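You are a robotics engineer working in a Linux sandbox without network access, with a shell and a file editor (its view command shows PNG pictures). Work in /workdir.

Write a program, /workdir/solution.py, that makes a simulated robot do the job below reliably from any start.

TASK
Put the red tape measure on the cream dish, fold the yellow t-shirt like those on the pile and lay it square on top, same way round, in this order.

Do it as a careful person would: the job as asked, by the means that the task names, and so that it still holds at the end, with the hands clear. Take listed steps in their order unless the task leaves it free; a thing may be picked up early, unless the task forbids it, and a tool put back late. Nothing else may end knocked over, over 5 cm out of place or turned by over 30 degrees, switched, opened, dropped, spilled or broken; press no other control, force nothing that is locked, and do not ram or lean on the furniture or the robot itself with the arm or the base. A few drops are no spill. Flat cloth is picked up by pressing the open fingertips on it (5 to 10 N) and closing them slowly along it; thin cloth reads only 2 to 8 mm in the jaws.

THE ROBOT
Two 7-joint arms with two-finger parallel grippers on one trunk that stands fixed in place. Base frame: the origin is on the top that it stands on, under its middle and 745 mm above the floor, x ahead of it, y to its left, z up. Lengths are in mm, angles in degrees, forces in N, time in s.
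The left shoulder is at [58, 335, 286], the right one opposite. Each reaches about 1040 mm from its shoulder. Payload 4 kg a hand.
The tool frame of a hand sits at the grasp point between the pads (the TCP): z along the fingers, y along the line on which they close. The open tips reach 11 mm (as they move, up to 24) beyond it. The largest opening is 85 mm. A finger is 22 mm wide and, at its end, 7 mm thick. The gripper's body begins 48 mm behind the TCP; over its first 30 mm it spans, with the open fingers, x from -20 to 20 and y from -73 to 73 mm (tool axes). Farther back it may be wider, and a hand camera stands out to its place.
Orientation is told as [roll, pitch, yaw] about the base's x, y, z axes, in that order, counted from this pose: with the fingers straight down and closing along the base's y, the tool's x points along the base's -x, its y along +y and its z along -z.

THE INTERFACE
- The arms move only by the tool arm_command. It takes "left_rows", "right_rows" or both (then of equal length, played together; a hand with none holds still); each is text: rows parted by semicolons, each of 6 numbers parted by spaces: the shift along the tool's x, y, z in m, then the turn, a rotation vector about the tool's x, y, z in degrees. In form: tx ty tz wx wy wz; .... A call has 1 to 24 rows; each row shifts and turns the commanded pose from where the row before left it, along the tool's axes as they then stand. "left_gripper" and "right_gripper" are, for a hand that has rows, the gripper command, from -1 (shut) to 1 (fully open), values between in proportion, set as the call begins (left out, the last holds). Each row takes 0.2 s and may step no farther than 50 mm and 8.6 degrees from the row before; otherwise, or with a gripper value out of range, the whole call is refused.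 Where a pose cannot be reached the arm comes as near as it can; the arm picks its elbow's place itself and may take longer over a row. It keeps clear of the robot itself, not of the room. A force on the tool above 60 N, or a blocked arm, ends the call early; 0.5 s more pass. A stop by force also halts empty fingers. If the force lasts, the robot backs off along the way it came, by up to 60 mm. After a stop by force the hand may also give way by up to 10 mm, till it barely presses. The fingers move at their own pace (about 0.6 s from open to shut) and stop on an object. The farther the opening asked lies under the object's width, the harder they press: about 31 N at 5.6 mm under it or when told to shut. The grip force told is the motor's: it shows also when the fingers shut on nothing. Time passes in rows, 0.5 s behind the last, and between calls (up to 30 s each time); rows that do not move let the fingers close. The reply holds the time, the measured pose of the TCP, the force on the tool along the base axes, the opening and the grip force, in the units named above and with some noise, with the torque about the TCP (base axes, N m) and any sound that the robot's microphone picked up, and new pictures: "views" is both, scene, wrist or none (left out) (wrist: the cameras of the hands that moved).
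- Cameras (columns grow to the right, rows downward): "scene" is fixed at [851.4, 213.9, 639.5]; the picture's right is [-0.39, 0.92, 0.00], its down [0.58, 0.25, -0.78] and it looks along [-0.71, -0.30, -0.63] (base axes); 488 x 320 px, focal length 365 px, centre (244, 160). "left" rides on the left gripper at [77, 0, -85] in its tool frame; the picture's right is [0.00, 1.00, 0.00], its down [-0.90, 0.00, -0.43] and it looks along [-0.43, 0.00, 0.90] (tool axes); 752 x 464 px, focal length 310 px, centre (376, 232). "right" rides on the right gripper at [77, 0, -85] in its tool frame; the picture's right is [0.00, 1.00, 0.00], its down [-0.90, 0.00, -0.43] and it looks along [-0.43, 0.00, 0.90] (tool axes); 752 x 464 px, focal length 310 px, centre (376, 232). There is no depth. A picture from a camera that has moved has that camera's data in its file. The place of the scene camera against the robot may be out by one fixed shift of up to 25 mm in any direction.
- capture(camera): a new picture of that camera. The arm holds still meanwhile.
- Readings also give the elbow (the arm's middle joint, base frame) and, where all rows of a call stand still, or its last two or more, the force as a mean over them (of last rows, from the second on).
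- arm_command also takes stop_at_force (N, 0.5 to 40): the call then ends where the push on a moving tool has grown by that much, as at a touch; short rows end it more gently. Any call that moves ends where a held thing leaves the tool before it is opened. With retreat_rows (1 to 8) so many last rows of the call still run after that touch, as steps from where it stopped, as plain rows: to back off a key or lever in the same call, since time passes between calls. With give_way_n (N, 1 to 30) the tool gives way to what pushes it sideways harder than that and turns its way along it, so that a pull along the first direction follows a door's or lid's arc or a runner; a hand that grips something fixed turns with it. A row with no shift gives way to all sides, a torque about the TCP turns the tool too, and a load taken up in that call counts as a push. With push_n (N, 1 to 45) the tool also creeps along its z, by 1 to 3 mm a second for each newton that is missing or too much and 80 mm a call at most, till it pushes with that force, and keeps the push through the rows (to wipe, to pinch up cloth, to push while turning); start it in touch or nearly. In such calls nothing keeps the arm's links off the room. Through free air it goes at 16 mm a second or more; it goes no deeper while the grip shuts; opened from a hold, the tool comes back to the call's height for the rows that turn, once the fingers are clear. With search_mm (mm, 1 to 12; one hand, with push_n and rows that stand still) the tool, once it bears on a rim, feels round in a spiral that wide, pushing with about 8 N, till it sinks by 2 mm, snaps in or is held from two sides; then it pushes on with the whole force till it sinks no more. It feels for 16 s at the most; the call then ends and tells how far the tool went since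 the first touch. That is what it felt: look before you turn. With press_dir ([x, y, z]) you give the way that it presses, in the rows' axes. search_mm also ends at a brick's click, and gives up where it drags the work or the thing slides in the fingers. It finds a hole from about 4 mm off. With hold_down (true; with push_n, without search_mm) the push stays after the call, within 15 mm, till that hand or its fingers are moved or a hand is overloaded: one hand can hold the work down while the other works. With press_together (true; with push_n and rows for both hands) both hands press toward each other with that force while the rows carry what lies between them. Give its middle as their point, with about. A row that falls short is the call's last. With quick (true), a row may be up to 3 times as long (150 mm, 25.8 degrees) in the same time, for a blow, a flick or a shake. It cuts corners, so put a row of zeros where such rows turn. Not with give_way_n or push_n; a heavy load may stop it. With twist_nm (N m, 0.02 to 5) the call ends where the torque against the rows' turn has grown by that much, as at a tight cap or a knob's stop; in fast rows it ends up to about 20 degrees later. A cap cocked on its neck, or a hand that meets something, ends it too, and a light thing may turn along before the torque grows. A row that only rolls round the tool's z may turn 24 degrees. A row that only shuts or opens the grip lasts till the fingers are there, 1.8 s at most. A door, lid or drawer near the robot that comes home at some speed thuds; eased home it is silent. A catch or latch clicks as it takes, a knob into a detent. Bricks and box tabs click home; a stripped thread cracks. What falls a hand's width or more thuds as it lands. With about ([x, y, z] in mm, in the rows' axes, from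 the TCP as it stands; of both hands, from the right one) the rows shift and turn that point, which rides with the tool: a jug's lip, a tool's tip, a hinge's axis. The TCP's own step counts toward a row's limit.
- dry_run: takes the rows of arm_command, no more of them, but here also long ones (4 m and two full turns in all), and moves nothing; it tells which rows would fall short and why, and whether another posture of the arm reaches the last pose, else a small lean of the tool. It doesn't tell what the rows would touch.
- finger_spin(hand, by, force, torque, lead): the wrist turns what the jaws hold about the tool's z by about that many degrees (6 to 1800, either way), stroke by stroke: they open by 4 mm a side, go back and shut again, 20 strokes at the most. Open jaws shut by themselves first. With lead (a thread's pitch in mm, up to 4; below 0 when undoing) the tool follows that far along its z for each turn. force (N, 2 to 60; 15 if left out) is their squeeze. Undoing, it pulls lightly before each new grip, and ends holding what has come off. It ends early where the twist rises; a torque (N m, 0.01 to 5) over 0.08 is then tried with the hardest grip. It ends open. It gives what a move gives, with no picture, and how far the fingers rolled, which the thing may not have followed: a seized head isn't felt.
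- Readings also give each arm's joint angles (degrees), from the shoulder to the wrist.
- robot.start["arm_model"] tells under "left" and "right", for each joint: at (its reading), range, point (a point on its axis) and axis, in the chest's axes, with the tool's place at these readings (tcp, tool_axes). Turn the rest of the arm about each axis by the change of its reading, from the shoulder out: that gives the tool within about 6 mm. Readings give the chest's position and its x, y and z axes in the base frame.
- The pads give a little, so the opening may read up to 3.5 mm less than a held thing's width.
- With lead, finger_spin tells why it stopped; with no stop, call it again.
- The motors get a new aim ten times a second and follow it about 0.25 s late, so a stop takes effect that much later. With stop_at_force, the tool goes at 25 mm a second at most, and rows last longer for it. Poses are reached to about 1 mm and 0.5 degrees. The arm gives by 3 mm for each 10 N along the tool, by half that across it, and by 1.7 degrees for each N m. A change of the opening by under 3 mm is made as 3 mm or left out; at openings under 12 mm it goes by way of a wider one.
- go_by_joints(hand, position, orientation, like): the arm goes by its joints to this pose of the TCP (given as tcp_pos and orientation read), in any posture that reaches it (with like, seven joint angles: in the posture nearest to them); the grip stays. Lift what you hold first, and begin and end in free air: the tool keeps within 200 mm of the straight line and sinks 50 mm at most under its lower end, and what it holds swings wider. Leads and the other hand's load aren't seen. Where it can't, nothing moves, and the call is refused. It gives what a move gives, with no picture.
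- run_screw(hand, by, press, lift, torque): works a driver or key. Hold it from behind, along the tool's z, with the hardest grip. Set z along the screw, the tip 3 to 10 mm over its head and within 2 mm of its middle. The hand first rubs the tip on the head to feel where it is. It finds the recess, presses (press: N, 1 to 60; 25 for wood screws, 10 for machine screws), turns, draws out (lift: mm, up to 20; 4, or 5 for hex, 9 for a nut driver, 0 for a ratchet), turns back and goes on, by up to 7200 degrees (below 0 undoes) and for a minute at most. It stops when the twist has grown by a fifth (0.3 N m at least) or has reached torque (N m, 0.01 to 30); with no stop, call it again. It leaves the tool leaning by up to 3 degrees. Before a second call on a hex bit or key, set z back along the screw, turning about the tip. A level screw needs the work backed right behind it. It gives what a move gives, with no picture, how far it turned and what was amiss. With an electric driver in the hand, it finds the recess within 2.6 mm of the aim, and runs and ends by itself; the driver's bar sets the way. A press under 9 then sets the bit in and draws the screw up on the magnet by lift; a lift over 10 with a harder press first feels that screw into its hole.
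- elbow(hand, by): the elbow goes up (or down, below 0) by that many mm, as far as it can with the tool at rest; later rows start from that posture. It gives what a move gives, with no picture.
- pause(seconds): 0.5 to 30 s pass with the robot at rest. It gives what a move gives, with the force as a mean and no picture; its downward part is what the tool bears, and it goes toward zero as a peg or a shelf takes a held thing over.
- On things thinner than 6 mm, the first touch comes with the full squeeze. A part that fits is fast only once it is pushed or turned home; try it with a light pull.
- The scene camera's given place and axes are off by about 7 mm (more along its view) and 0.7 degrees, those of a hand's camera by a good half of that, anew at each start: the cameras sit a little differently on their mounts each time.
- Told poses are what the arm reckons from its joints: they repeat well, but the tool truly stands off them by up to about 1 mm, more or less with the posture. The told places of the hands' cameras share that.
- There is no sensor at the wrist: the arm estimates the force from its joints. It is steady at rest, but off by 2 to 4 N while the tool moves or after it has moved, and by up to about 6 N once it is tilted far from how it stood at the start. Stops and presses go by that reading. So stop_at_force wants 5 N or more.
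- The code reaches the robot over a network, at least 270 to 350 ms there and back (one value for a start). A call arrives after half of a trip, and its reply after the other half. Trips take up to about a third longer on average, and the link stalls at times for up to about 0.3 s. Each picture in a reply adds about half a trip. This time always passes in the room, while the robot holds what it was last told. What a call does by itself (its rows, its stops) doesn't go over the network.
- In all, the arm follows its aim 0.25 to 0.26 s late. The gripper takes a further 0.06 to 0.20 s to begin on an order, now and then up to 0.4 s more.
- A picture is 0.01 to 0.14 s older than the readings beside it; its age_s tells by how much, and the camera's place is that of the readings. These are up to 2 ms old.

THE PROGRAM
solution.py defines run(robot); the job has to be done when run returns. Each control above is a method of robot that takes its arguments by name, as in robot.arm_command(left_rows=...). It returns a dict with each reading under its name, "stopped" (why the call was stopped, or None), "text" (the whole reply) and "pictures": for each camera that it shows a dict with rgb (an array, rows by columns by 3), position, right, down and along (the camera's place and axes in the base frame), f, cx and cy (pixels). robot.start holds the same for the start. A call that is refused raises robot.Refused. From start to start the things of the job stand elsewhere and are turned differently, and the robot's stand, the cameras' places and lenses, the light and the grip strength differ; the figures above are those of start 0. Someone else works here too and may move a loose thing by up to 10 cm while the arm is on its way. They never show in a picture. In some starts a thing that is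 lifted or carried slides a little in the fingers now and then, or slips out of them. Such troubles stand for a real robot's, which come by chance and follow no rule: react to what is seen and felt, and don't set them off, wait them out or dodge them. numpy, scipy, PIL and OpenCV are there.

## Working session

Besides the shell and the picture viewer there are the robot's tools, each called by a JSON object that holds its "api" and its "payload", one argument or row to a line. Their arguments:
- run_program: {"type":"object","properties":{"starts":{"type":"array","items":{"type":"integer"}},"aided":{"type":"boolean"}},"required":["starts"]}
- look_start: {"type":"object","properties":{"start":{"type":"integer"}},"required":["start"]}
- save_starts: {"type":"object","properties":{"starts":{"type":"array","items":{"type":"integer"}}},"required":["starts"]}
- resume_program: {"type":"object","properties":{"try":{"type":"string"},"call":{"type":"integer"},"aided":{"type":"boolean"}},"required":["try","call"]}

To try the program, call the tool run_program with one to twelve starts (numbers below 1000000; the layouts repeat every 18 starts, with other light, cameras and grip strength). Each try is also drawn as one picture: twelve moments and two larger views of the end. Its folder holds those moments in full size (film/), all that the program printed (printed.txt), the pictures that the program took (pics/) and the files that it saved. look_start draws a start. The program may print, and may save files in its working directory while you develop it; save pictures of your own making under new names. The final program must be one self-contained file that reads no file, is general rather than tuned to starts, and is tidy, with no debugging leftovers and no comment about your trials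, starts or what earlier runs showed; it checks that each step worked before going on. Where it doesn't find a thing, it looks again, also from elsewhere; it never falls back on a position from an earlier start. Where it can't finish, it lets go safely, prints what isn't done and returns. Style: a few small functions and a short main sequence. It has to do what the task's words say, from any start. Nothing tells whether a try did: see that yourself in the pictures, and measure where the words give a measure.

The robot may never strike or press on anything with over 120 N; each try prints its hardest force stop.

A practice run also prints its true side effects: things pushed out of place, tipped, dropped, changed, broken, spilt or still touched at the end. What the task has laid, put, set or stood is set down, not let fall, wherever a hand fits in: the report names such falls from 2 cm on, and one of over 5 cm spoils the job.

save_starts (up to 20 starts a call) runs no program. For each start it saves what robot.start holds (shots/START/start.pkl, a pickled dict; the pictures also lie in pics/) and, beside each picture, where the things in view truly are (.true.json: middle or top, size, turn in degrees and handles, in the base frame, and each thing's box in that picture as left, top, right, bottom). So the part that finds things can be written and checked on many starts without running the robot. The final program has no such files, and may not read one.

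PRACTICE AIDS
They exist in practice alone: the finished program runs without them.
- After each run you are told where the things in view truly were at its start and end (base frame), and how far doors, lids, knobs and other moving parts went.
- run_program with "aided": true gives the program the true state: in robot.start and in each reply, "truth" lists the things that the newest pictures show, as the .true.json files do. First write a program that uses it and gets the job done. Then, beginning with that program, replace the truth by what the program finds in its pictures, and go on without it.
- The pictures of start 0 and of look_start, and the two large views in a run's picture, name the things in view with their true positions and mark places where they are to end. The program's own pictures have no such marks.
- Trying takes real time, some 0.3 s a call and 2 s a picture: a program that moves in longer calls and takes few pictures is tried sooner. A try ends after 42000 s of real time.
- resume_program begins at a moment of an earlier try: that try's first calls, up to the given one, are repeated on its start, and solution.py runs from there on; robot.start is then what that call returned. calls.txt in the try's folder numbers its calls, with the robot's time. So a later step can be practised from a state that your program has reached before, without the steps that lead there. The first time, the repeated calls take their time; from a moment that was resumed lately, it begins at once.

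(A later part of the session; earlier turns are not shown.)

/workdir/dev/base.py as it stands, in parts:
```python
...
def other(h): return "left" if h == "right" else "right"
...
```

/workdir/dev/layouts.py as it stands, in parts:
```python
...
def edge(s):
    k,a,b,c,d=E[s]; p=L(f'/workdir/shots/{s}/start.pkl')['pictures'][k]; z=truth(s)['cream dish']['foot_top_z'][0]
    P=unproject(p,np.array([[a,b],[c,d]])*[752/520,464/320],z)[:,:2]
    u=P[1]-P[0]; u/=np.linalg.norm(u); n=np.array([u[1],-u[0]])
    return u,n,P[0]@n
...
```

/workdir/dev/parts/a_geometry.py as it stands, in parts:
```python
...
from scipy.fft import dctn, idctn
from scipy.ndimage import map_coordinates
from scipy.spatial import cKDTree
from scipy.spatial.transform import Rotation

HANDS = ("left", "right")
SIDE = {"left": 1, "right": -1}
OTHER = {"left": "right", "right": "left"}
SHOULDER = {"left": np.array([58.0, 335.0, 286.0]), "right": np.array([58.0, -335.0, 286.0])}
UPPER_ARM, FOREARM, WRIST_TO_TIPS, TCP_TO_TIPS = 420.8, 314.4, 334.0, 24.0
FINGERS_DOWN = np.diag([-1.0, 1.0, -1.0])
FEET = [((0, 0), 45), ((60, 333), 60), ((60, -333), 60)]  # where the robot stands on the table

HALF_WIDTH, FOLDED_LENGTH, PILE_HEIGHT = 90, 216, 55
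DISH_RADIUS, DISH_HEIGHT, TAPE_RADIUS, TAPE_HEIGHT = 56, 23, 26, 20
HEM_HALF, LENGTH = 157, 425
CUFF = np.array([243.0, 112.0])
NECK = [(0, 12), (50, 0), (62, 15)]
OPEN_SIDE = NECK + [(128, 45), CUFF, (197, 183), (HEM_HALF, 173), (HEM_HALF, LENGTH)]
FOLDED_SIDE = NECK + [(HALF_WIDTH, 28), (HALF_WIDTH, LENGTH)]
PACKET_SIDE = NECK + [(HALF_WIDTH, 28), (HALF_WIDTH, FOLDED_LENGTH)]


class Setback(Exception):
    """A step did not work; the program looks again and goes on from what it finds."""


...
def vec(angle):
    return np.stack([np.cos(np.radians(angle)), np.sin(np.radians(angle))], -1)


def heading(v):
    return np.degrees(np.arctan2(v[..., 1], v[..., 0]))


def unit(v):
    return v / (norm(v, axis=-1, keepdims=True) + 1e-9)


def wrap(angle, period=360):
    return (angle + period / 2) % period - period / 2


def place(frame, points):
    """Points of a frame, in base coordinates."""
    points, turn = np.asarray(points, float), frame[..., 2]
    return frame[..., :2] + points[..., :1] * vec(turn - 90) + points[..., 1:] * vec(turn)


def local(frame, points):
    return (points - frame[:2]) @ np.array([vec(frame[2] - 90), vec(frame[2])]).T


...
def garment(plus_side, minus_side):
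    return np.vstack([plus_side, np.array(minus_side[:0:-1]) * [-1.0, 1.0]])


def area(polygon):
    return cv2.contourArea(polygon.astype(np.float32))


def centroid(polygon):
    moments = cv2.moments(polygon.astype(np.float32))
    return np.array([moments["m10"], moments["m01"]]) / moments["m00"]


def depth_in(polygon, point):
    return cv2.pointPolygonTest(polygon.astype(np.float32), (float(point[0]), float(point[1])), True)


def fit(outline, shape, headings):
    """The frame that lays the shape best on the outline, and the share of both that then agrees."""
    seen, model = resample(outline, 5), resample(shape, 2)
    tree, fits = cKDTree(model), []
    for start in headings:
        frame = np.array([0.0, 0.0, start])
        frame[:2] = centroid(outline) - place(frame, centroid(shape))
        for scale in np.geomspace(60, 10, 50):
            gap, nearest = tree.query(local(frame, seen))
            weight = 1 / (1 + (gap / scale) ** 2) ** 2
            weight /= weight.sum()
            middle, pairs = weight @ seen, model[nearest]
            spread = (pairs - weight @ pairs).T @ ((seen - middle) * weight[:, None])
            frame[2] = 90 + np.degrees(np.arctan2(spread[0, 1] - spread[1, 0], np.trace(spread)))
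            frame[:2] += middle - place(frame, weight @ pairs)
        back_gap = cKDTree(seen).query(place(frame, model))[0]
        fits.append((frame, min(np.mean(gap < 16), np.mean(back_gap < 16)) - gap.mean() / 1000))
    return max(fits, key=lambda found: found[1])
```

View /workdir/dev/v.png

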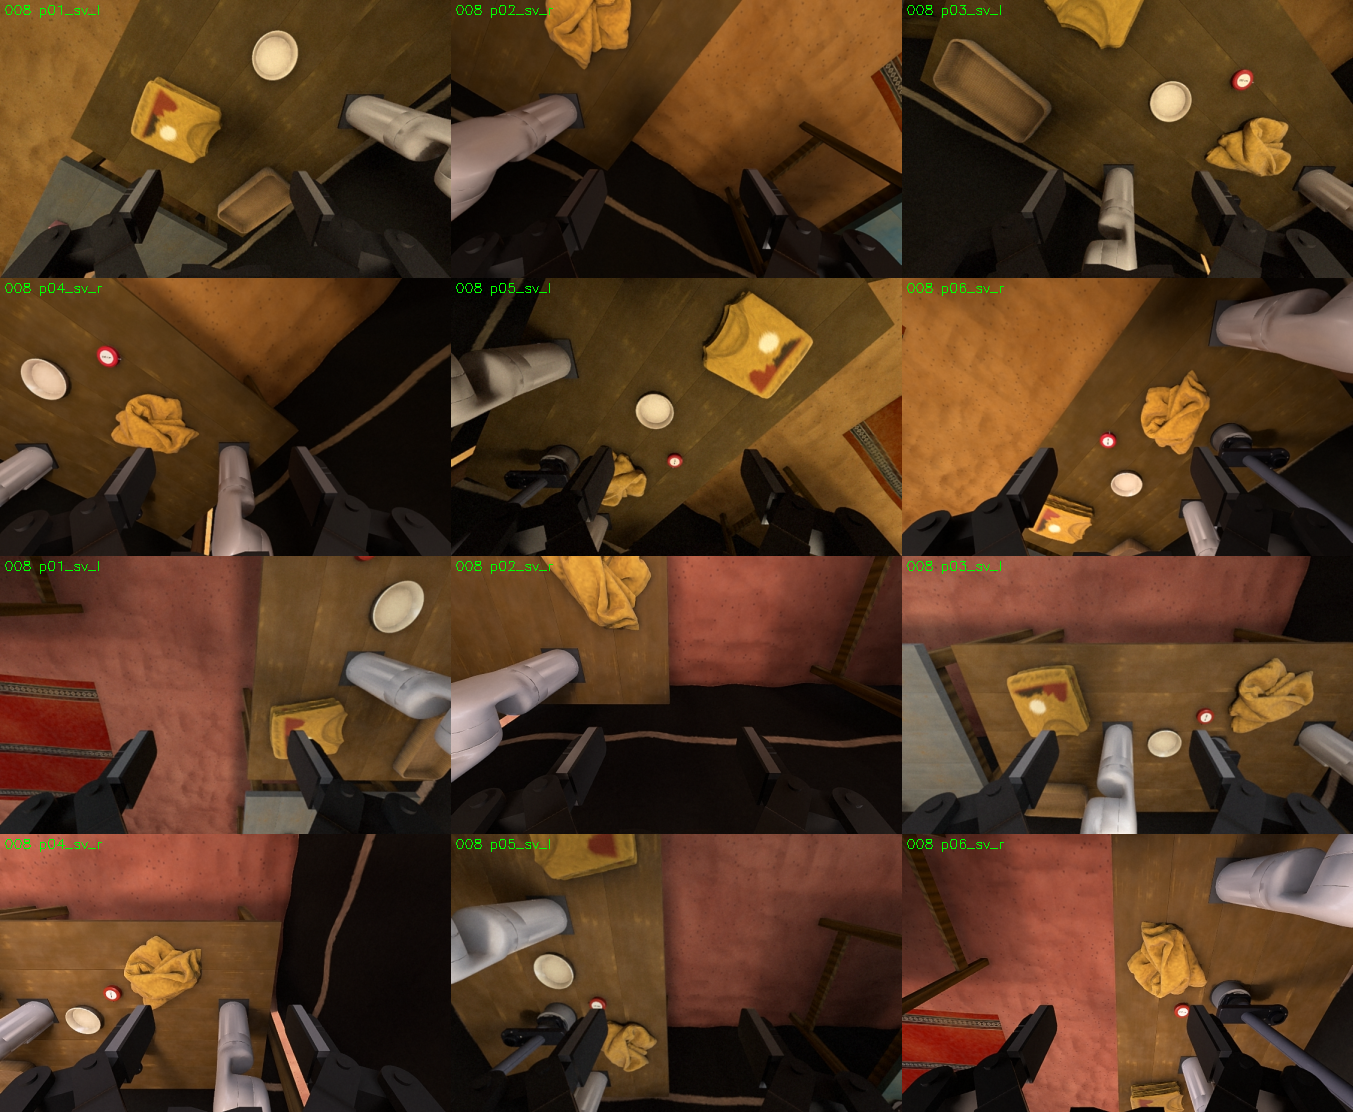

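```bash
cd /workdir/dev/parts && python3 - <<'EOF'
import re
s=open('a_geometry.py').read()
head=s[:s.index('HANDS = ')].replace('from scipy.ndimage import map_coordinates\n','').replace('import cKDTree','import ConvexHull, cKDTree')
mid='''HANDS = ("left", "right")
LEFT, RIGHT = 0, 1
SIDE = (1, -1)
SHOULDERS = np.array([(60.0, 332.0, 290.0), (60.0, -332.0, 290.0)])
UPPER_ARM, FOREARM, TCP_TO_TIPS, WIDE_OPEN = 420.8, 314.4, 24.0, 85
FINGERS_DOWN = np.diag([-1.0, 1.0, -1.0])
FEET = [(0, 0, 45), (60, 332, 60), (60, -332, 60)]  # the trunk and the arms' bases: x, y, radius

HALF_WIDTH, FOLDED_LENGTH, PILE_HEIGHT = 90, 216, 55
DISH_RADIUS, DISH_HEIGHT, TAPE_RADIUS, TAPE_HEIGHT = 56, 23, 26, 20
HEM_HALF, LENGTH = 157, 425
CUFF = (243, 112)
NECK = [(0, 12), (50, 0), (62, 15)]
OPEN_SIDE = NECK + [(128, 45), CUFF, (197, 183), (HEM_HALF, 173), (HEM_HALF, LENGTH)]
FOLDED_SIDE = NECK + [(HALF_WIDTH, 28), (HALF_WIDTH, LENGTH)]
PACKET_SIDE = NECK + [(HALF_WIDTH, 28), (HALF_WIDTH, FOLDED_LENGTH)]


'''
body=s[s.index('class Setback'):]
body=body.replace('''    return (points - frame[:2]) @ np.array([vec(frame[2] - 90), vec(frame[2])]).T
''','''    """Base coordinates, in a frame."""
    offset, turn = points[..., :2] - frame[..., :2], frame[..., 2]
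    return np.stack([(offset * vec(turn - 90)).sum(-1), (offset * vec(turn)).sum(-1)], -1)


def shifted(frame, point, turn=0):
    return np.array([*place(frame, point), frame[2] + turn])
''')
body=body.replace('''def fit(outline''','''def corner(outline, direction):
    """The outline's farthest point that way, as a frame that points out of it."""
    tip = outline[np.argmax(outline @ vec(direction))]
    return np.array([*tip, heading(tip - outline[norm(outline - tip, axis=1) < 50].mean(0))])


def edge_near(outline, grip, reach=50):
    """The grip, moved along its heading on to the outline, or into a corner close by."""
    across, out = local(grip, outline).T
    merit = np.where(np.hypot(across, out) < reach, out - 0.35 * np.abs(across), -np.inf)
    if merit.max() == -np.inf:
        raise Setback("the cloth's edge is not where it was")
    return np.array([*outline[merit.argmax()], grip[2]])


def lack(shortfall):
    return np.maximum(shortfall, 0) ** 2 / 100


def minimise(cost, start, step, halvings):
    """Pattern search; cost takes many candidates at once."""
    moves = np.array(list(product(*((0, -size, size) if size else (0,) for size in step))), float)
    while halvings:
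        costs = cost(start + moves)
        start = start + moves[costs.argmin()]
        if costs.argmin() == 0:
            moves, halvings = moves / 2, halvings - 1
    return start, costs[0]


def fit(outline''')
open('a_geometry.py','w').write(head+mid+body)
EOF
cat > b_vision.py <<'EOF'
# ---------------------------------------------------------------- pictures

def disc(radius):
    return cv2.getStructuringElement(cv2.MORPH_ELLIPSE, (2 * radius + 1, 2 * radius + 1))


def grown(mask, radius):
    return cv2.dilate(mask.astype(np.uint8), disc(radius)) > 0


def unshaded(image):
    """The image rebuilt from its sharp edges alone, which takes soft shadows out."""
    across, down = np.diff(image, axis=1, append=image[:, -1:]), np.diff(image, axis=0, append=image[-1:])
    sharp = grown(np.hypot(across, down) > 0.06, 1)
    source = np.diff(across * sharp, axis=1, prepend=0) + np.diff(down * sharp, axis=0, prepend=0)
    rows, columns = (2 * np.cos(np.pi * np.arange(n) / n) - 2 for n in image.shape)
    laplace = rows[:, None] + columns
    laplace[0, 0] = 1
    return idctn(dctn(source) / laplace)


def past_fingers(shape):
    """The pixels of a hand's camera that the open fingers do not hide."""
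    half = np.array([(2, 2), (2, 385), (100, 345), (170, 312), (228, 268), (290, 268), (290, 350), (268, 415)])
    polygon = np.vstack([half, (half * [-1, 1] + [shape[1] - 1, 0])[::-1]])
    return cv2.fillPoly(np.zeros(shape, np.uint8), [polygon.astype(np.int32)], 1) > 0


class View:
    """A picture from a hand's camera, with heights counted from the table."""

    def __init__(self, picture, table):
        self.table = table
        self.eye = np.array(picture["position"]) - [0, 0, table.z]
        self.axes = np.array([picture["right"], picture["down"], picture["along"]])
        self.focal, self.centre = picture["f"], np.array([picture["cx"], picture["cy"]]) - 0.5
        self.rgb = picture["rgb"]
        red, green, blue = cv2.split(np.log(cv2.GaussianBlur(self.rgb.astype(np.float32), (0, 0), 1.3) + 3))
        self.redness, self.yellowness = red - green, green - blue
        self.lightness, self.cloth = unshaded(green), unshaded(2 * green - blue)
        self.ground = self.at_height(np.dstack(np.indices(red.shape)[::-1]), 0)
        self.clear = past_fingers(red.shape)

    def at_height(self, pixels, height):
        rays = (pixels - self.centre) / self.focal @ self.axes[:2] + self.axes[2]
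        return self.eye[:2] + rays[..., :2] * (height - self.eye[2]) / np.minimum(rays[..., 2:], -0.01)

    def sample(self, image, points, height=0):
        """The image's values at a grid of places, and 0 where they are out of view."""
        ahead = (points - self.eye[:2]) @ self.axes[:, :2].T + (height - self.eye[2]) * self.axes[:, 2]
        pixels = self.centre + self.focal * ahead[..., :2] / np.maximum(ahead[..., 2:], 1)
        return cv2.remap(image.astype(np.float32), pixels.astype(np.float32), None, cv2.INTER_LINEAR)

    def slant(self, points):
        return norm(points[..., :2] - self.eye[:2], axis=-1) / self.eye[2]

    def on_table(self):
        return self.clear & (self.table.margin(self.ground) > 3)

    def wood(self, image, percentile):
        """The image's value on the bare top."""
        warm = self.on_table() & (self.redness + self.yellowness > 0.4) & (self.rgb[..., 0] > 40)
        return np.percentile(image[warm], percentile) if warm.any() else np.inf

    def blobs(self, mask, height, least_area):
        """For each patch of the mask on the table: its outline at that height, and its pixels."""
        mask = cv2.morphologyEx((mask & self.on_table()).astype(np.uint8), cv2.MORPH_OPEN, disc(2))
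        for contour in cv2.findContours(mask, cv2.RETR_EXTERNAL, cv2.CHAIN_APPROX_NONE)[0]:
            outline = self.at_height(contour[:, 0], height)
            if area(outline) > least_area:
                yield outline, cv2.drawContours(np.zeros_like(mask), [contour], 0, 1, -1) > 0

    def cloths(self, height=4):
        """The yellow garments, as blobs."""
        level = self.cloth - self.wood(self.cloth, 12)
        for _, inside in self.blobs((level > 0.55) & (self.yellowness > 0.55), height, 2500):
            around = grown(inside, 3)
            ring = grown(inside, 14) & ~around & self.on_table()
            wood = np.median(level[ring]) if ring.any() else 0
            cut = wood + min((np.median(level[inside]) - wood) / 2, 0.7)
            yellow = self.yellowness > 0.6 * np.median(self.yellowness[inside])
            yield from self.blobs(around & yellow & (level > cut), height, 2500)

    def red_print(self, inside):
        """The pixels of a garment that show the red rock printed on its front."""
        redder = self.redness - np.median(self.redness[inside])
        paler = np.median(self.yellowness[inside]) - self.yellowness
        return ~grown(~(inside & (redder > 0.3) & (paler > 0.1)), 2)

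    def rounds(self, mask, radius, height):
        """The middles of the round things of that size in the mask."""
        for outline, inside in self.blobs(mask, height, radius ** 2 / 2):
            hull = cv2.convexHull(outline.astype(np.float32))[:, 0].astype(float)
            frame = np.array([0, 0, heading(centroid(hull) - self.eye[:2])])
            low, high = local(frame, hull).min(0), local(frame, hull).max(0)
            width, length = (high - low) / (2 * radius)
            roundness = area(hull) / np.prod(high - low)
            if self.clear[grown(inside, 1)].all() and 0.8 < width < 1.2 and 0.8 < length < 1.5 and 0.7 < roundness < 0.88:
                yield place(frame, ((low[0] + high[0]) / 2, high[1] - radius * min(width, length)))

    def tapes(self):
        red = self.redness - self.wood(self.redness, 50) > 0.4
        return self.rounds(~grown(~grown(red & self.on_table(), 5), 5), TAPE_RADIUS, TAPE_HEIGHT - 3)

    def dishes(self):
        pale = (self.lightness - self.wood(self.lightness, 35) > 0.4) & (self.yellowness < 0.55)
        return [middle for middle in self.rounds(pale, DISH_RADIUS, DISH_HEIGHT - 1) if clearance(middle, FEET) > 40]

    def piles(self):
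        """Each folded shirt that lies face up: its middle, and the heading away from its collar."""
        for outline, inside in self.cloths(PILE_HEIGHT - 8):
            rock = np.argwhere(self.red_print(inside))[:, ::-1]
            if len(rock) > 30 and 25000 < area(outline) < 70000:
                guess = heading(self.at_height(rock, PILE_HEIGHT).mean(0) - centroid(outline)) - 45
                frame, agreement = fit(outline, garment(PACKET_SIDE, PACKET_SIDE), guess + np.array([-20, 0, 20]))
                if agreement > 0.85 - 0.5 * self.slant(frame):
                    yield shifted(frame, (0, FOLDED_LENGTH / 2))


class Chart:
    """A plan of the cloth on the table; each cell is taken from the view that sees it most steeply."""

    def __init__(self, table):
        self.grid = np.dstack(np.mgrid[-200:1000:2.0, -900:900:2.0])
        self.beside_pile = clearance(self.grid, table.things["pile"]) > 12
        self.slant = np.where(table.margin(self.grid) > 3, np.inf, 0)
        self.cloth, self.print = np.zeros((2, *self.slant.shape), np.uint8)

    def add(self, view, height):
        cloth, red = np.zeros((2, *view.clear.shape), bool)
        for _, inside in view.cloths():
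            cloth, red = cloth | inside, red | view.red_print(inside)
        slant = view.slant(self.grid)
        better = (view.sample(view.clear, self.grid, height) > 0.9) & (slant < np.minimum(self.slant, 0.9))
        self.slant[better] = slant[better]
        for plan, mask in ((self.cloth, cloth), (self.print, red)):
            plan[better] = (self.beside_pile & (view.sample(mask, self.grid, height) > 0.5))[better]

    def garment_near(self, spot):
        """Its outline, those points of it that border on what was not seen, and whether its print shows."""
        cloth = cv2.morphologyEx(self.cloth, cv2.MORPH_OPEN, disc(2))
        rings = [tuple(ring[:, 0, ::-1].T) for ring in cv2.findContours(cloth, cv2.RETR_EXTERNAL, cv2.CHAIN_APPROX_NONE)[0]]
        rings = [ring for ring in rings if area(self.grid[ring]) > 12000]
        if not rings:
            return None, [], False
        ring = max(rings, key=lambda ring: depth_in(self.grid[ring], spot))
        return self.grid[ring], self.grid[ring][grown(self.slant == np.inf, 2)[ring]], self.print.sum() > 100


EOF
cat > c_table.py <<'EOF'
# ---------------------------------------------------------------- the table and the room on it

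def clearance(points, discs):
    discs = np.array(discs, float)
    return (norm(points[..., None, :2] - discs[:, :2], axis=-1) - discs[:, 2]).min(-1)


def colour_steps(view, grid):
    """For each cell of the table's plane: the strength (to 1) and doubled direction of a step in colour."""
    red, green, blue = cv2.split(np.log(cv2.blur(cv2.medianBlur(view.rgb, 7).astype(np.float32), (3, 3)) + 6))
    seen = ~grown(view.sample(view.clear, grid) < 0.5, 3)
    step = 0
    for channel in (green, 2 * (red - green), green - blue):
        along_x, along_y = np.gradient(cv2.GaussianBlur(view.sample(channel, grid), (0, 0), 0.8))
        step = step + (along_x + 1j * along_y) ** 2
    return seen * np.clip(np.abs(step) ** 0.5 / 0.03 - 1, 0, 1) * np.exp(1j * np.angle(step))


def remoteness(hand, spots):
    """How hard it is for an upright hand to work at these spots."""
    reach = norm(spots - SHOULDERS[hand, :2], axis=-1)
    return lack(250 - reach) / 6 + lack(reach - 690) / 2 + lack(70 - clearance(spots, FEET)) + lack(70 - spots[..., 0]) / 2


def awkwardness(pairs):
    """How hard it is for the left and the right hand to work at these pairs of spots together."""
    arms = pairs - SHOULDERS[:, :2]
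    across = pairs[..., ::-1, :] - SHOULDERS[:, :2]
    along = np.clip((across * arms).sum(-1) / (arms ** 2 + 1).sum(-1), 0, 1)
    in_the_way = lack(140 - norm(across - along[..., None] * arms, axis=-1)).sum(-1)
    crossed = lack(10 + (norm(arms, axis=-1) - norm(across, axis=-1)).sum(-1))
    return in_the_way + crossed + remoteness(LEFT, pairs[..., LEFT, :]) + remoteness(RIGHT, pairs[..., RIGHT, :])


def handling(frames, holds, first_hands=(LEFT, RIGHT)):
    """The awkwardness of a series of two-handed holds in each frame; first_hands may take the first spot of each."""
    pairs = place(frames[:, None, None], holds)
    return np.min([awkwardness(pairs[:, :, ::SIDE[hand]]).sum(-1) for hand in first_hands], 0)


class Table:
    """The top's height in the base frame, its edges as outward normals and distances, and what stands on it."""

    def __init__(self):
        self.z, self.normals, self.distances = -4.0, vec(np.arange(0, 360, 90)), np.full(4, 1200.0)
        self.things = {"robot": FEET}

    def margin(self, points):
        return (self.distances - points @ self.normals.T).min(-1)

    def discs(self):
        return np.vstack(list(self.things.values())).astype(float)

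    def room(self, points):
        return np.minimum(self.margin(points), clearance(points, self.discs()))

    def spots(self, spacing):
        """Places all over the part of the top that the hands reach."""
        spots = np.array(list(product(range(30, 850, spacing), range(-750, 751, spacing))), float)
        return spots[(self.margin(spots) > 50) & (np.minimum(remoteness(LEFT, spots), remoteness(RIGHT, spots)) < 10)]

    def crowding(self, frames, zone, may_overhang=False):
        """How far a convex zone of each frame runs into things or over the edge."""
        sides, discs = ConvexHull(zone).equations, self.discs()
        outside = (local(frames[:, None], discs) @ sides[:, :2].T + sides[:, 2]).max(-1)
        overhang = 0 if may_overhang else lack(10 - self.margin(place(frames[:, None], zone)).min(-1))
        return overhang + lack(10 + discs[:, 2] - outside).max(-1)

    def best_site(self, cost):
        """The frame on the table with the least cost, and that cost."""
        frames = np.array([(*(spot - 215 * vec(turn)), turn) for turn in range(0, 360, 20) for spot in self.spots(40)])
        starts = frames[np.argsort(cost(frames))[:8]]
        return min((minimise(cost, start, (16, 16, 6), 3) for start in starts), key=lambda found: found[1])

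    def find_edges(self, views):
        """An edge is a long straight step in colour that two views put in the same place."""
        cell, shortest = 4.0, 200
        grid = np.dstack(np.mgrid[-500:1100:cell, -1000:1000:cell])
        steps = np.array([colour_steps(view, grid) for view in views])
        marked = (np.abs(steps) > 0.2).sum(0) >= 2
        points, steps = grid[marked], steps[:, marked]
        best = (0, self.normals, self.distances)
        for angle in np.arange(0, 90, 0.5):
            normals, distances, total = vec(angle + np.arange(0, 360, 90)), [], 0
            for normal in normals:
                agree = np.clip(4 * (steps / complex(*normal) ** 2).real - 3 * np.abs(steps), 0, 1)
                least = max(normal @ foot[:2] + foot[2] for foot in FEET) - 15
                edges = np.arange(least, least + 900, cell)
                length = cell * np.histogram(points @ normal, edges, weights=np.sort(agree, 0)[-2])[0]
                length = np.convolve(length, [0.25, 0.5, 0.25], "same")
                first = np.argmax(length > max(shortest, 0.6 * length.max()))
                peak = first + np.argmax(length[first:first + 4])
                distances.append(edges[peak] + cell / 2 if length[peak] > shortest else 1200.0)
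                total += length[peak]
            best = max(best, (total, normals, np.array(distances)), key=lambda found: found[0])
        _, self.normals, self.distances = best


EOF
cat > d_arms.py <<'EOF'
# ---------------------------------------------------------------- the arms

# The robot's shape as balls (x, y, z, radius): a hand in its own axes from the fingertips, and what is fixed.
HAND_BALLS = np.array([(0, 0, -15, 15), (0, 35, -85, 28), (0, -35, -85, 28), (70, 0, -120, 34),
                       (0, 0, -140, 48), (0, 0, -200, 52), (0, 0, -265, 54), (0, 0, -334, 60)], float)
FIXED_BALLS = np.array([(0, 0, z, 45 if z < 100 else 34) for z in range(20, 900, 55)] +
                       [(60, y, z, 58) for y in (332, -332) for z in range(40, 300, 62)], float)
ARM_RADII = np.r_[HAND_BALLS[:, 3], np.full(10, 60)]


def pose(spot, height, yaw, lean=(0, 0)):
    """Where the fingertips are, the yaw, and the way (in degrees) that the fingers point off the vertical."""
    return np.array([spot[0], spot[1], height, yaw, *lean], float)


def parked(hand):
    return pose((320, 420 * SIDE[hand]), 320, 180)


def easy_yaw(hand, spot, yaw, period=360):
    """The yaw, give or take whole periods, that is nearest to the middle of the wrist's range."""
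    middle = heading(spot[:2] - SHOULDERS[hand, :2]) + 180
    return middle + wrap(yaw - middle, period)


def tool_axes(poses):
    lean = Rotation.from_rotvec(poses[:, 4:] @ [[0, -1, 0], [1, 0, 0]], degrees=True)
    return (lean * Rotation.from_euler("z", poses[:, 3:4], degrees=True)).as_matrix() @ FINGERS_DOWN


def overlap(balls, radii, others, other_radii):
    gaps = norm(balls[..., None, :] - others[..., None, :, :], axis=-1) - radii[:, None] - other_radii
    return lack(-gaps.min((-1, -2)))


def arm_shape(hand, poses):
    """The arm's balls, elbow up, and by how much each pose overtaxes its joints or meets what is fixed."""
    axes = tool_axes(poses)
    balls = poses[:, None, :3] + HAND_BALLS[:, :3] @ axes.transpose(0, 2, 1)
    wrist = balls[:, -1] - SHOULDERS[hand]
    span, out = norm(wrist, axis=1), unit(wrist)
    along = np.minimum((UPPER_ARM ** 2 - FOREARM ** 2 + span ** 2) / (2 * span), UPPER_ARM)[:, None]
    elbow = along * out + np.sqrt(UPPER_ARM ** 2 - along ** 2) * unit([0, 0, 1] - out * out[:, 2:])
    forearm = np.einsum("ni,nij->nj", unit(wrist - elbow), axes)
    bend = np.degrees(np.arccos(forearm[:, 2]))
    twist = poses[:, 3] - heading(wrist) - 180
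    twist = twist + wrap(heading(forearm) - twist)
    shares = np.arange(1, 6)[:, None] / 5
    links = np.hstack([wrist[:, None] + shares * (elbow - wrist)[:, None], (1 - shares) * elbow[:, None]])
    balls = np.hstack([balls, SHOULDERS[hand] + links])
    joints = lack(span - 712) + lack(262 - span) + lack(160 - norm(wrist[:, :2], axis=1)) + lack(-wrist[:, 0])
    joints += 16 * lack(bend - 110) + 4 * lack(18 - bend) + lack(np.abs(twist) - 115) / 4
    low = lack(HAND_BALLS[1:, 3] + 10 - balls[:, 1:len(HAND_BALLS), 2]).max(1)
    return balls, joints + low + overlap(balls[:, :12], ARM_RADII[:12], FIXED_BALLS[:, :3], FIXED_BALLS[:, 3])


def strain(pairs):
    (left, left_strain), (right, right_strain) = arm_shape(LEFT, pairs[:, LEFT]), arm_shape(RIGHT, pairs[:, RIGHT])
    return left_strain + right_strain + overlap(left, ARM_RADII, right, ARM_RADII)


def settle(pair, hands, first_leans):
    """The two poses with the given hands leant as little as lets the arms take them, and the cost of that."""
    def leant(leans):
        return np.dstack([np.broadcast_to(pair[:, :4], (len(leans), 2, 4)), leans.reshape(-1, 2, 2)])

    def cost(leans):
        change = leans.reshape(-1, 2, 2) - pair[:, 4:]
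        one_finger_up = (change * vec(pair[:, 3] + 90)).sum(-1) ** 2 * 20 * np.exp(-pair[:, 2] / 25)
        return ((change ** 2).sum(-1) + one_finger_up).sum(-1) / 100 + 50 * strain(leant(leans))

    if strain(pair[None])[0] < 0.01:
        return pair, 0.0
    free = np.repeat([hand in hands for hand in (LEFT, RIGHT)], 2)
    leans, least = minimise(cost, np.where(free, first_leans.ravel(), pair[:, 4:].ravel()), 8 * free, 4)
    return leant(leans[None])[0], least


def between(start, end, share):
    """Part of the way from one pair of poses to another, with the line between the hands turning evenly."""
    pair = start + share * (end - start)
    lines = np.array([start[LEFT, :2] - start[RIGHT, :2], end[LEFT, :2] - end[RIGHT, :2]])
    weights = np.array([1 - share, share])
    half = weights @ norm(lines, axis=1) / 2 * vec(90 + weights @ wrap(heading(lines) - 90))
    pair[:, :2] = pair[:, :2].mean(0) + [half, -half]
    return pair


def keyframes(paths, others):
    """Each hand's poses, paired with the other hand's."""
    count = len(next(iter(paths.values())))
    return np.stack([paths[hand] if hand in paths else [others[hand]] * count for hand in (LEFT, RIGHT)], 1)


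def route(start, paths, step):
    """Pairs of poses along the paths, no farther apart than a row may step."""
    coarse = [start]
    for key in keyframes(paths, start):
        last = coarse[-1]
        key = settle(key, paths, last[:, 4:])[0]
        count = int(max(norm((key - last)[:, :3], axis=1).max() / step, np.abs(key - last)[:, 3].max() / 16)) + 1
        for share in np.arange(1, count) / count:
            pair = between(last, key, share) if len(paths) == 2 else last + share * (key - last)
            coarse.append(settle(pair, paths, pair[:, 4:])[0])
        coarse.append(key)
    if strain(np.array(coarse))[2:].max(initial=0) > 6:
        raise Setback("the arms have no way there")
    fine = [start]
    for last, pair in zip(coarse, coarse[1:]):
        change = pair - last
        turn = Rotation.from_matrix(tool_axes(last).transpose(0, 2, 1) @ tool_axes(pair)).magnitude()
        count = int(max(norm(change[:, :3], axis=1).max() / 46, np.degrees(turn).max() / 8.3)) + 1
        fine += [last + change * share for share in np.arange(1, count + 1) / count]
    return np.array(fine)


def rows(poses):
    axes = tool_axes(poses)
    shifts = np.einsum("ni,nij->nj", np.diff(poses[:, :3] - TCP_TO_TIPS * axes[:, :, 2], axis=0), axes[:-1])
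    turns = Rotation.from_matrix(axes[:-1].transpose(0, 2, 1) @ axes[1:]).as_rotvec(degrees=True)
    return [" ".join(f"{value:.6f}" for value in row) for row in np.hstack([shifts / 1000, turns])]


class Arms:
    """Both arms. A path is a list of poses, and paths are given as {hand: path}."""

    def __init__(self, robot, table):
        self.robot, self.table, self.reading = robot, table, robot.start
        self.holding = set()
        self.poses = np.array([pose(self.read(hand, "tcp_pos"), 0, 0) for hand in (LEFT, RIGHT)])
        for hand in (LEFT, RIGHT):
            azimuth = heading(self.poses[hand, :2] - SHOULDERS[hand, :2])
            self.poses[hand, 3] = azimuth + 180 - SIDE[hand] * self.read(hand, "joint angles")[6]
        self.take(robot.start)

    def read(self, hand, name):
        return np.array(self.reading[f"{HANDS[hand]}_{name}"], float)

    def take(self, reading):
        self.reading = reading
        for hand in (LEFT, RIGHT):
            turn = Rotation.from_euler("xyz", self.read(hand, "orientation"), degrees=True)
            fingers = turn.apply([0, 0, -1])
            lean = unit(fingers[:2]) * np.degrees(np.arctan2(norm(fingers[:2]), -fingers[2]))
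            yaw = heading((Rotation.from_rotvec([-lean[1], lean[0], 0], degrees=True) * turn).apply([1, 0, 0]))
            tips = self.read(hand, "tcp_pos") + TCP_TO_TIPS * fingers
            self.poses[hand] = pose(tips, tips[2] - self.table.z, self.poses[hand, 3] + wrap(yaw - self.poses[hand, 3]), lean)

    def send(self, hand_rows, opening=None, **options):
        for first in range(0, len(next(iter(hand_rows.values()))), 24):
            call = {f"{HANDS[hand]}_rows": ";".join(own[first:first + 24]) for hand, own in hand_rows.items()}
            if opening is not None and first == 0:
                call.update({f"{HANDS[hand]}_gripper": 2 * opening / WIDE_OPEN - 1 for hand in hand_rows})
            self.take(self.robot.arm_command(**call, **options))
            if any(self.read(hand, "gripper_width") < 0.7 for hand in self.holding):
                raise Setback("a hand has lost its hold")
            if self.reading["stopped"]:
                if "stop_at_force" in options and "as much as" in self.reading["stopped"]:
                    return
                raise Setback(self.reading["stopped"])
            if "out of reach" in self.reading["text"]:
                raise Setback("an arm fell short")

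    def move(self, paths, opening=None, step=45, rest=0, **options):
        pairs = route(self.poses, paths, step)
        self.send({hand: rows(pairs[:, hand]) + ["0 0 0 0 0 0"] * rest for hand in paths}, opening, **options)

    def stay(self, hands, count, opening=None, **options):
        self.send({hand: ["0 0 0 0 0 0"] * count for hand in hands}, opening, **options)

    def raised(self, hand, height):
        return pose(self.poses[hand], height, self.poses[hand, 3])

    def unwind(self, hand):
        """Turns the two shoulder joints back where they have wound up against each other."""
        angles = self.read(hand, "joint angles")
        if abs(angles[2]) > 60:
            azimuth = heading(self.poses[hand, :2] - SHOULDERS[hand, :2])
            like = [-SIDE[hand] * azimuth, 0, 0, angles[3], 0, angles[5], angles[6]]
            try:
                self.take(self.robot.go_by_joints(hand=HANDS[hand], position=self.read(hand, "tcp_pos").tolist(),
                                                  orientation=self.read(hand, "orientation").tolist(), like=np.array(like).tolist()))
            except self.robot.Refused:
                pass

    def easiest(self, options):
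        """Of several sets of paths, the one that needs the least leaning and travel."""
        def cost(paths):
            keys = keyframes(paths, [self.poses[hand] if hand in self.holding else parked(hand) for hand in (LEFT, RIGHT)])
            keys = keys[np.unique(np.linspace(0, len(keys) - 1, 5).round().astype(int))]
            travel = sum(norm((keys[0, hand] - self.poses[hand])[:4] * [1, 1, 1, 3]) for hand in paths)
            twist = sum(np.abs(keys[:, hand, 3] - heading(keys[:, hand, :2] - SHOULDERS[hand, :2]) - 180).max() for hand in paths)
            return sum(settle(key, paths, key[:, 4:])[1] for key in keys) + travel / 2000 + twist / 300
        return min(options, key=cost)

    def approach(self, poses, opening=WIDE_OPEN):
        """Brings empty hands to poses in free air, and an idle hand out of their way."""
        poses = {hand: poses.get(hand, parked(hand)) for hand in (LEFT, RIGHT) if hand not in self.holding}
        self.move({hand: [self.raised(hand, max(self.poses[hand, 2], 130)), end] for hand, end in poses.items()}, opening)
        for hand, end in poses.items():
            if np.array_equal(end, parked(hand)):
                self.unwind(hand)

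    def view(self, hand):
        return View(self.robot.capture(camera=HANDS[hand])["pictures"][HANDS[hand]], self.table)

    def look(self, spot, height=250):
        """A view of the spot from straight above."""
        options = [{hand: [pose(spot[:2] + 30 * vec(yaw), height, easy_yaw(hand, spot, yaw))]}
                   for hand in (LEFT, RIGHT) if hand not in self.holding for yaw in range(0, 360, 45)]
        (hand, path), = self.easiest(options).items()
        self.approach({hand: path[0]})
        return self.view(hand)

    def release(self, ways, opening=28):
        """Opens the hands and draws each away along its own heading, then up."""
        self.holding.clear()
        self.stay(ways, 1, opening)
        self.move({hand: [self.poses[hand] + pose(out * vec(way), up, 0) for out, up in ((18, 5), (40, 15), (45, 100))]
                   for hand, way in ways.items()})


EOF
cat > e_cloth.py <<'EOF'
# ---------------------------------------------------------------- handling cloth
# A grip is a frame on the cloth's edge that points out of the cloth.

HOVER = 190


def pinch_pose(grip, bite):
    return pose(place(grip, (0, -bite)), 0, grip[2] + 90)


def half_turns(paths):
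    """The paths with each hand either way round, turning as little as it can against the line between the hands."""
    paths = {hand: np.array(path) for hand, path in paths.items()}
    line = wrap(heading(paths[LEFT] - paths[RIGHT]) - 90) if len(paths) == 2 else 0
    for hand, path in paths.items():
        path[:, 3] = line + np.unwrap(path[:, 3] - line, period=180)
        path[:, 3] += easy_yaw(hand, path.mean(0), path[:, 3].mean(), 180) - path[:, 3].mean()
    choices = [[path + pose((0, 0), 0, easy_yaw(hand, path.mean(0), path[:, 3].mean() + turn) - path[:, 3].mean()) for turn in (0, 180)]
               for hand, path in paths.items()]
    return [dict(zip(paths, choice)) for choice in product(*choices)]


def sight(arms, grips, yaws, height, reach=40):
    """The grips as each hand's own camera finds them from above."""
    arms.approach({hand: pose(grip, HOVER, yaws[hand]) for hand, grip in grips.items()})
    found = {}
    for hand, grip in grips.items():
        outlines = [outline for outline, _ in arms.view(hand).cloths(height)]
        if not outlines:
            raise Setback("no cloth under the hand")
        found[hand] = edge_near(np.vstack(outlines), grip, reach)
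    return found


def pinch(arms, grips, yaws, bite, thickness=2):
    """One finger pins the cloth while the other slides up to it over the table and takes all its layers."""
    def jaws(hand, width, height):
        inward = -vec(grips[hand][2])
        return pose(place(grips[hand], (0, width / 2 - bite)), height, yaws[hand], inward * np.degrees(thickness / (width + 30)))

    widths = np.linspace(bite + 18, 0, int(bite / 20 + 1.7) + 1)
    arms.move({hand: [jaws(hand, widths[0], thickness + height) for height in (90, 28, 11, 3)] for hand in grips}, widths[0])
    arms.stay(grips, 3, push_n=7)
    for wider, width in zip(widths, widths[1:]):
        steps = {hand: np.array([arms.poses[hand], arms.poses[hand] + jaws(hand, width, 0) - jaws(hand, wider, 0)]) for hand in grips}
        arms.send({hand: rows(step) + ["0 0 0 0 0 0"] for hand, step in steps.items()}, width, push_n=7)
    arms.holding.update(grips)
    if any(arms.read(hand, "gripper_width") < 0.7 for hand in grips):
        raise Setback("the fingers shut on nothing")


def grasp(arms, grips, paths, bite, thickness=2):
    """Pinches the cloth with the hands turned to suit the paths that follow, and returns those paths."""
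    paths = arms.easiest(half_turns({hand: [pinch_pose(grip, bite), *paths[hand]] for hand, grip in grips.items()}))
    yaws = {hand: path[0, 3] for hand, path in paths.items()}
    found = sight(arms, grips, yaws, thickness + 3)
    pinch(arms, found, yaws, bite, thickness)
    fading = np.linspace(1, 0, len(next(iter(paths.values()))))[:, None] ** 2
    return {hand: (path + fading * pose(found[hand] - grips[hand], 0, 0))[1:] for hand, path in paths.items()}


def lay(arms, paths):
    """Carries the held cloth along the paths and lets go of it at their end."""
    arms.move(paths, step=36)
    arms.release({hand: heading(path[-1] - path[-3]) for hand, path in paths.items()})


def share_out(grips, paths, first_hands=(LEFT, RIGHT)):
    """Two grips and their paths, each given to the hand that it suits."""
    spots = np.stack([np.vstack([grip[:2], np.array(path)[:, :2]]) for grip, path in zip(grips, paths)], 1)
    first = min(first_hands, key=lambda hand: awkwardness(spots[:, ::SIDE[hand]]).sum())
    return dict(zip((first, 1 - first), grips)), dict(zip((first, 1 - first), paths))


def sweep(frame, across, hang):
    """The path that lays hanging cloth out behind a hand, which ends on the frame's x axis."""
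    stations = ((hang + 70, hang + 25), (hang - 20, hang - 55), (40, 22), (0, 6))
    return [pose(place(frame, (across, -back)), height, frame[2] + 90) for back, height in stations]


def arc(start, end, yaw, rise, top):
    """The path that turns a flap over from one spot to another."""
    return [pose(start + (end - start) * (1 - np.cos(angle)) / 2, 3 + rise * norm(end - start) / 2 * np.sin(angle) + top * min(angle, 1), yaw)
            for angle in np.linspace(0, np.pi, 15)[1:]]


def let_go(arms):
    """Sets down whatever is held, where there is room if it hangs, and lifts the hands clear."""
    hands = [hand for hand in arms.holding if arms.read(hand, "gripper_width") > 0.7]
    arms.holding.clear()
    try:
        if hands and arms.poses[hands, 2].max() > 150:
            spots = arms.table.spots(30)
            spot = spots[np.argmax(arms.table.room(spots) - sum(remoteness(hand, spots) for hand in hands))]
            shift = pose(spot - arms.poses[hands, :2].mean(0), 0, 0)
            arms.move({hand: [arms.raised(hand, 420) + shift if hand in hands else parked(hand)] for hand in (LEFT, RIGHT)})
        if hands:
            arms.move({hand: [arms.raised(hand, min(arms.poses[hand, 2], 90))] for hand in hands})
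            arms.move({hand: [arms.raised(hand, min(arms.poses[hand, 2], 20))] for hand in hands}, stop_at_force=6)
    except Setback:
        pass
    low = [hand for hand in (LEFT, RIGHT) if hand in hands or arms.poses[hand, 2] < 150]
    try:
        if low:
            arms.move({hand: [arms.poses[hand] + pose((0, 0), 4, 0)] for hand in low})
            arms.stay(low, 1, min(WIDE_OPEN, max(arms.read(hand, "gripper_width") for hand in low) + 25))
            arms.move({hand: [arms.poses[hand] + pose((0, 0), max(0, 150 - arms.poses[hand, 2]), 0)] for hand in low})
    except Setback:
        pass


EOF
```

```text
(no output)
```

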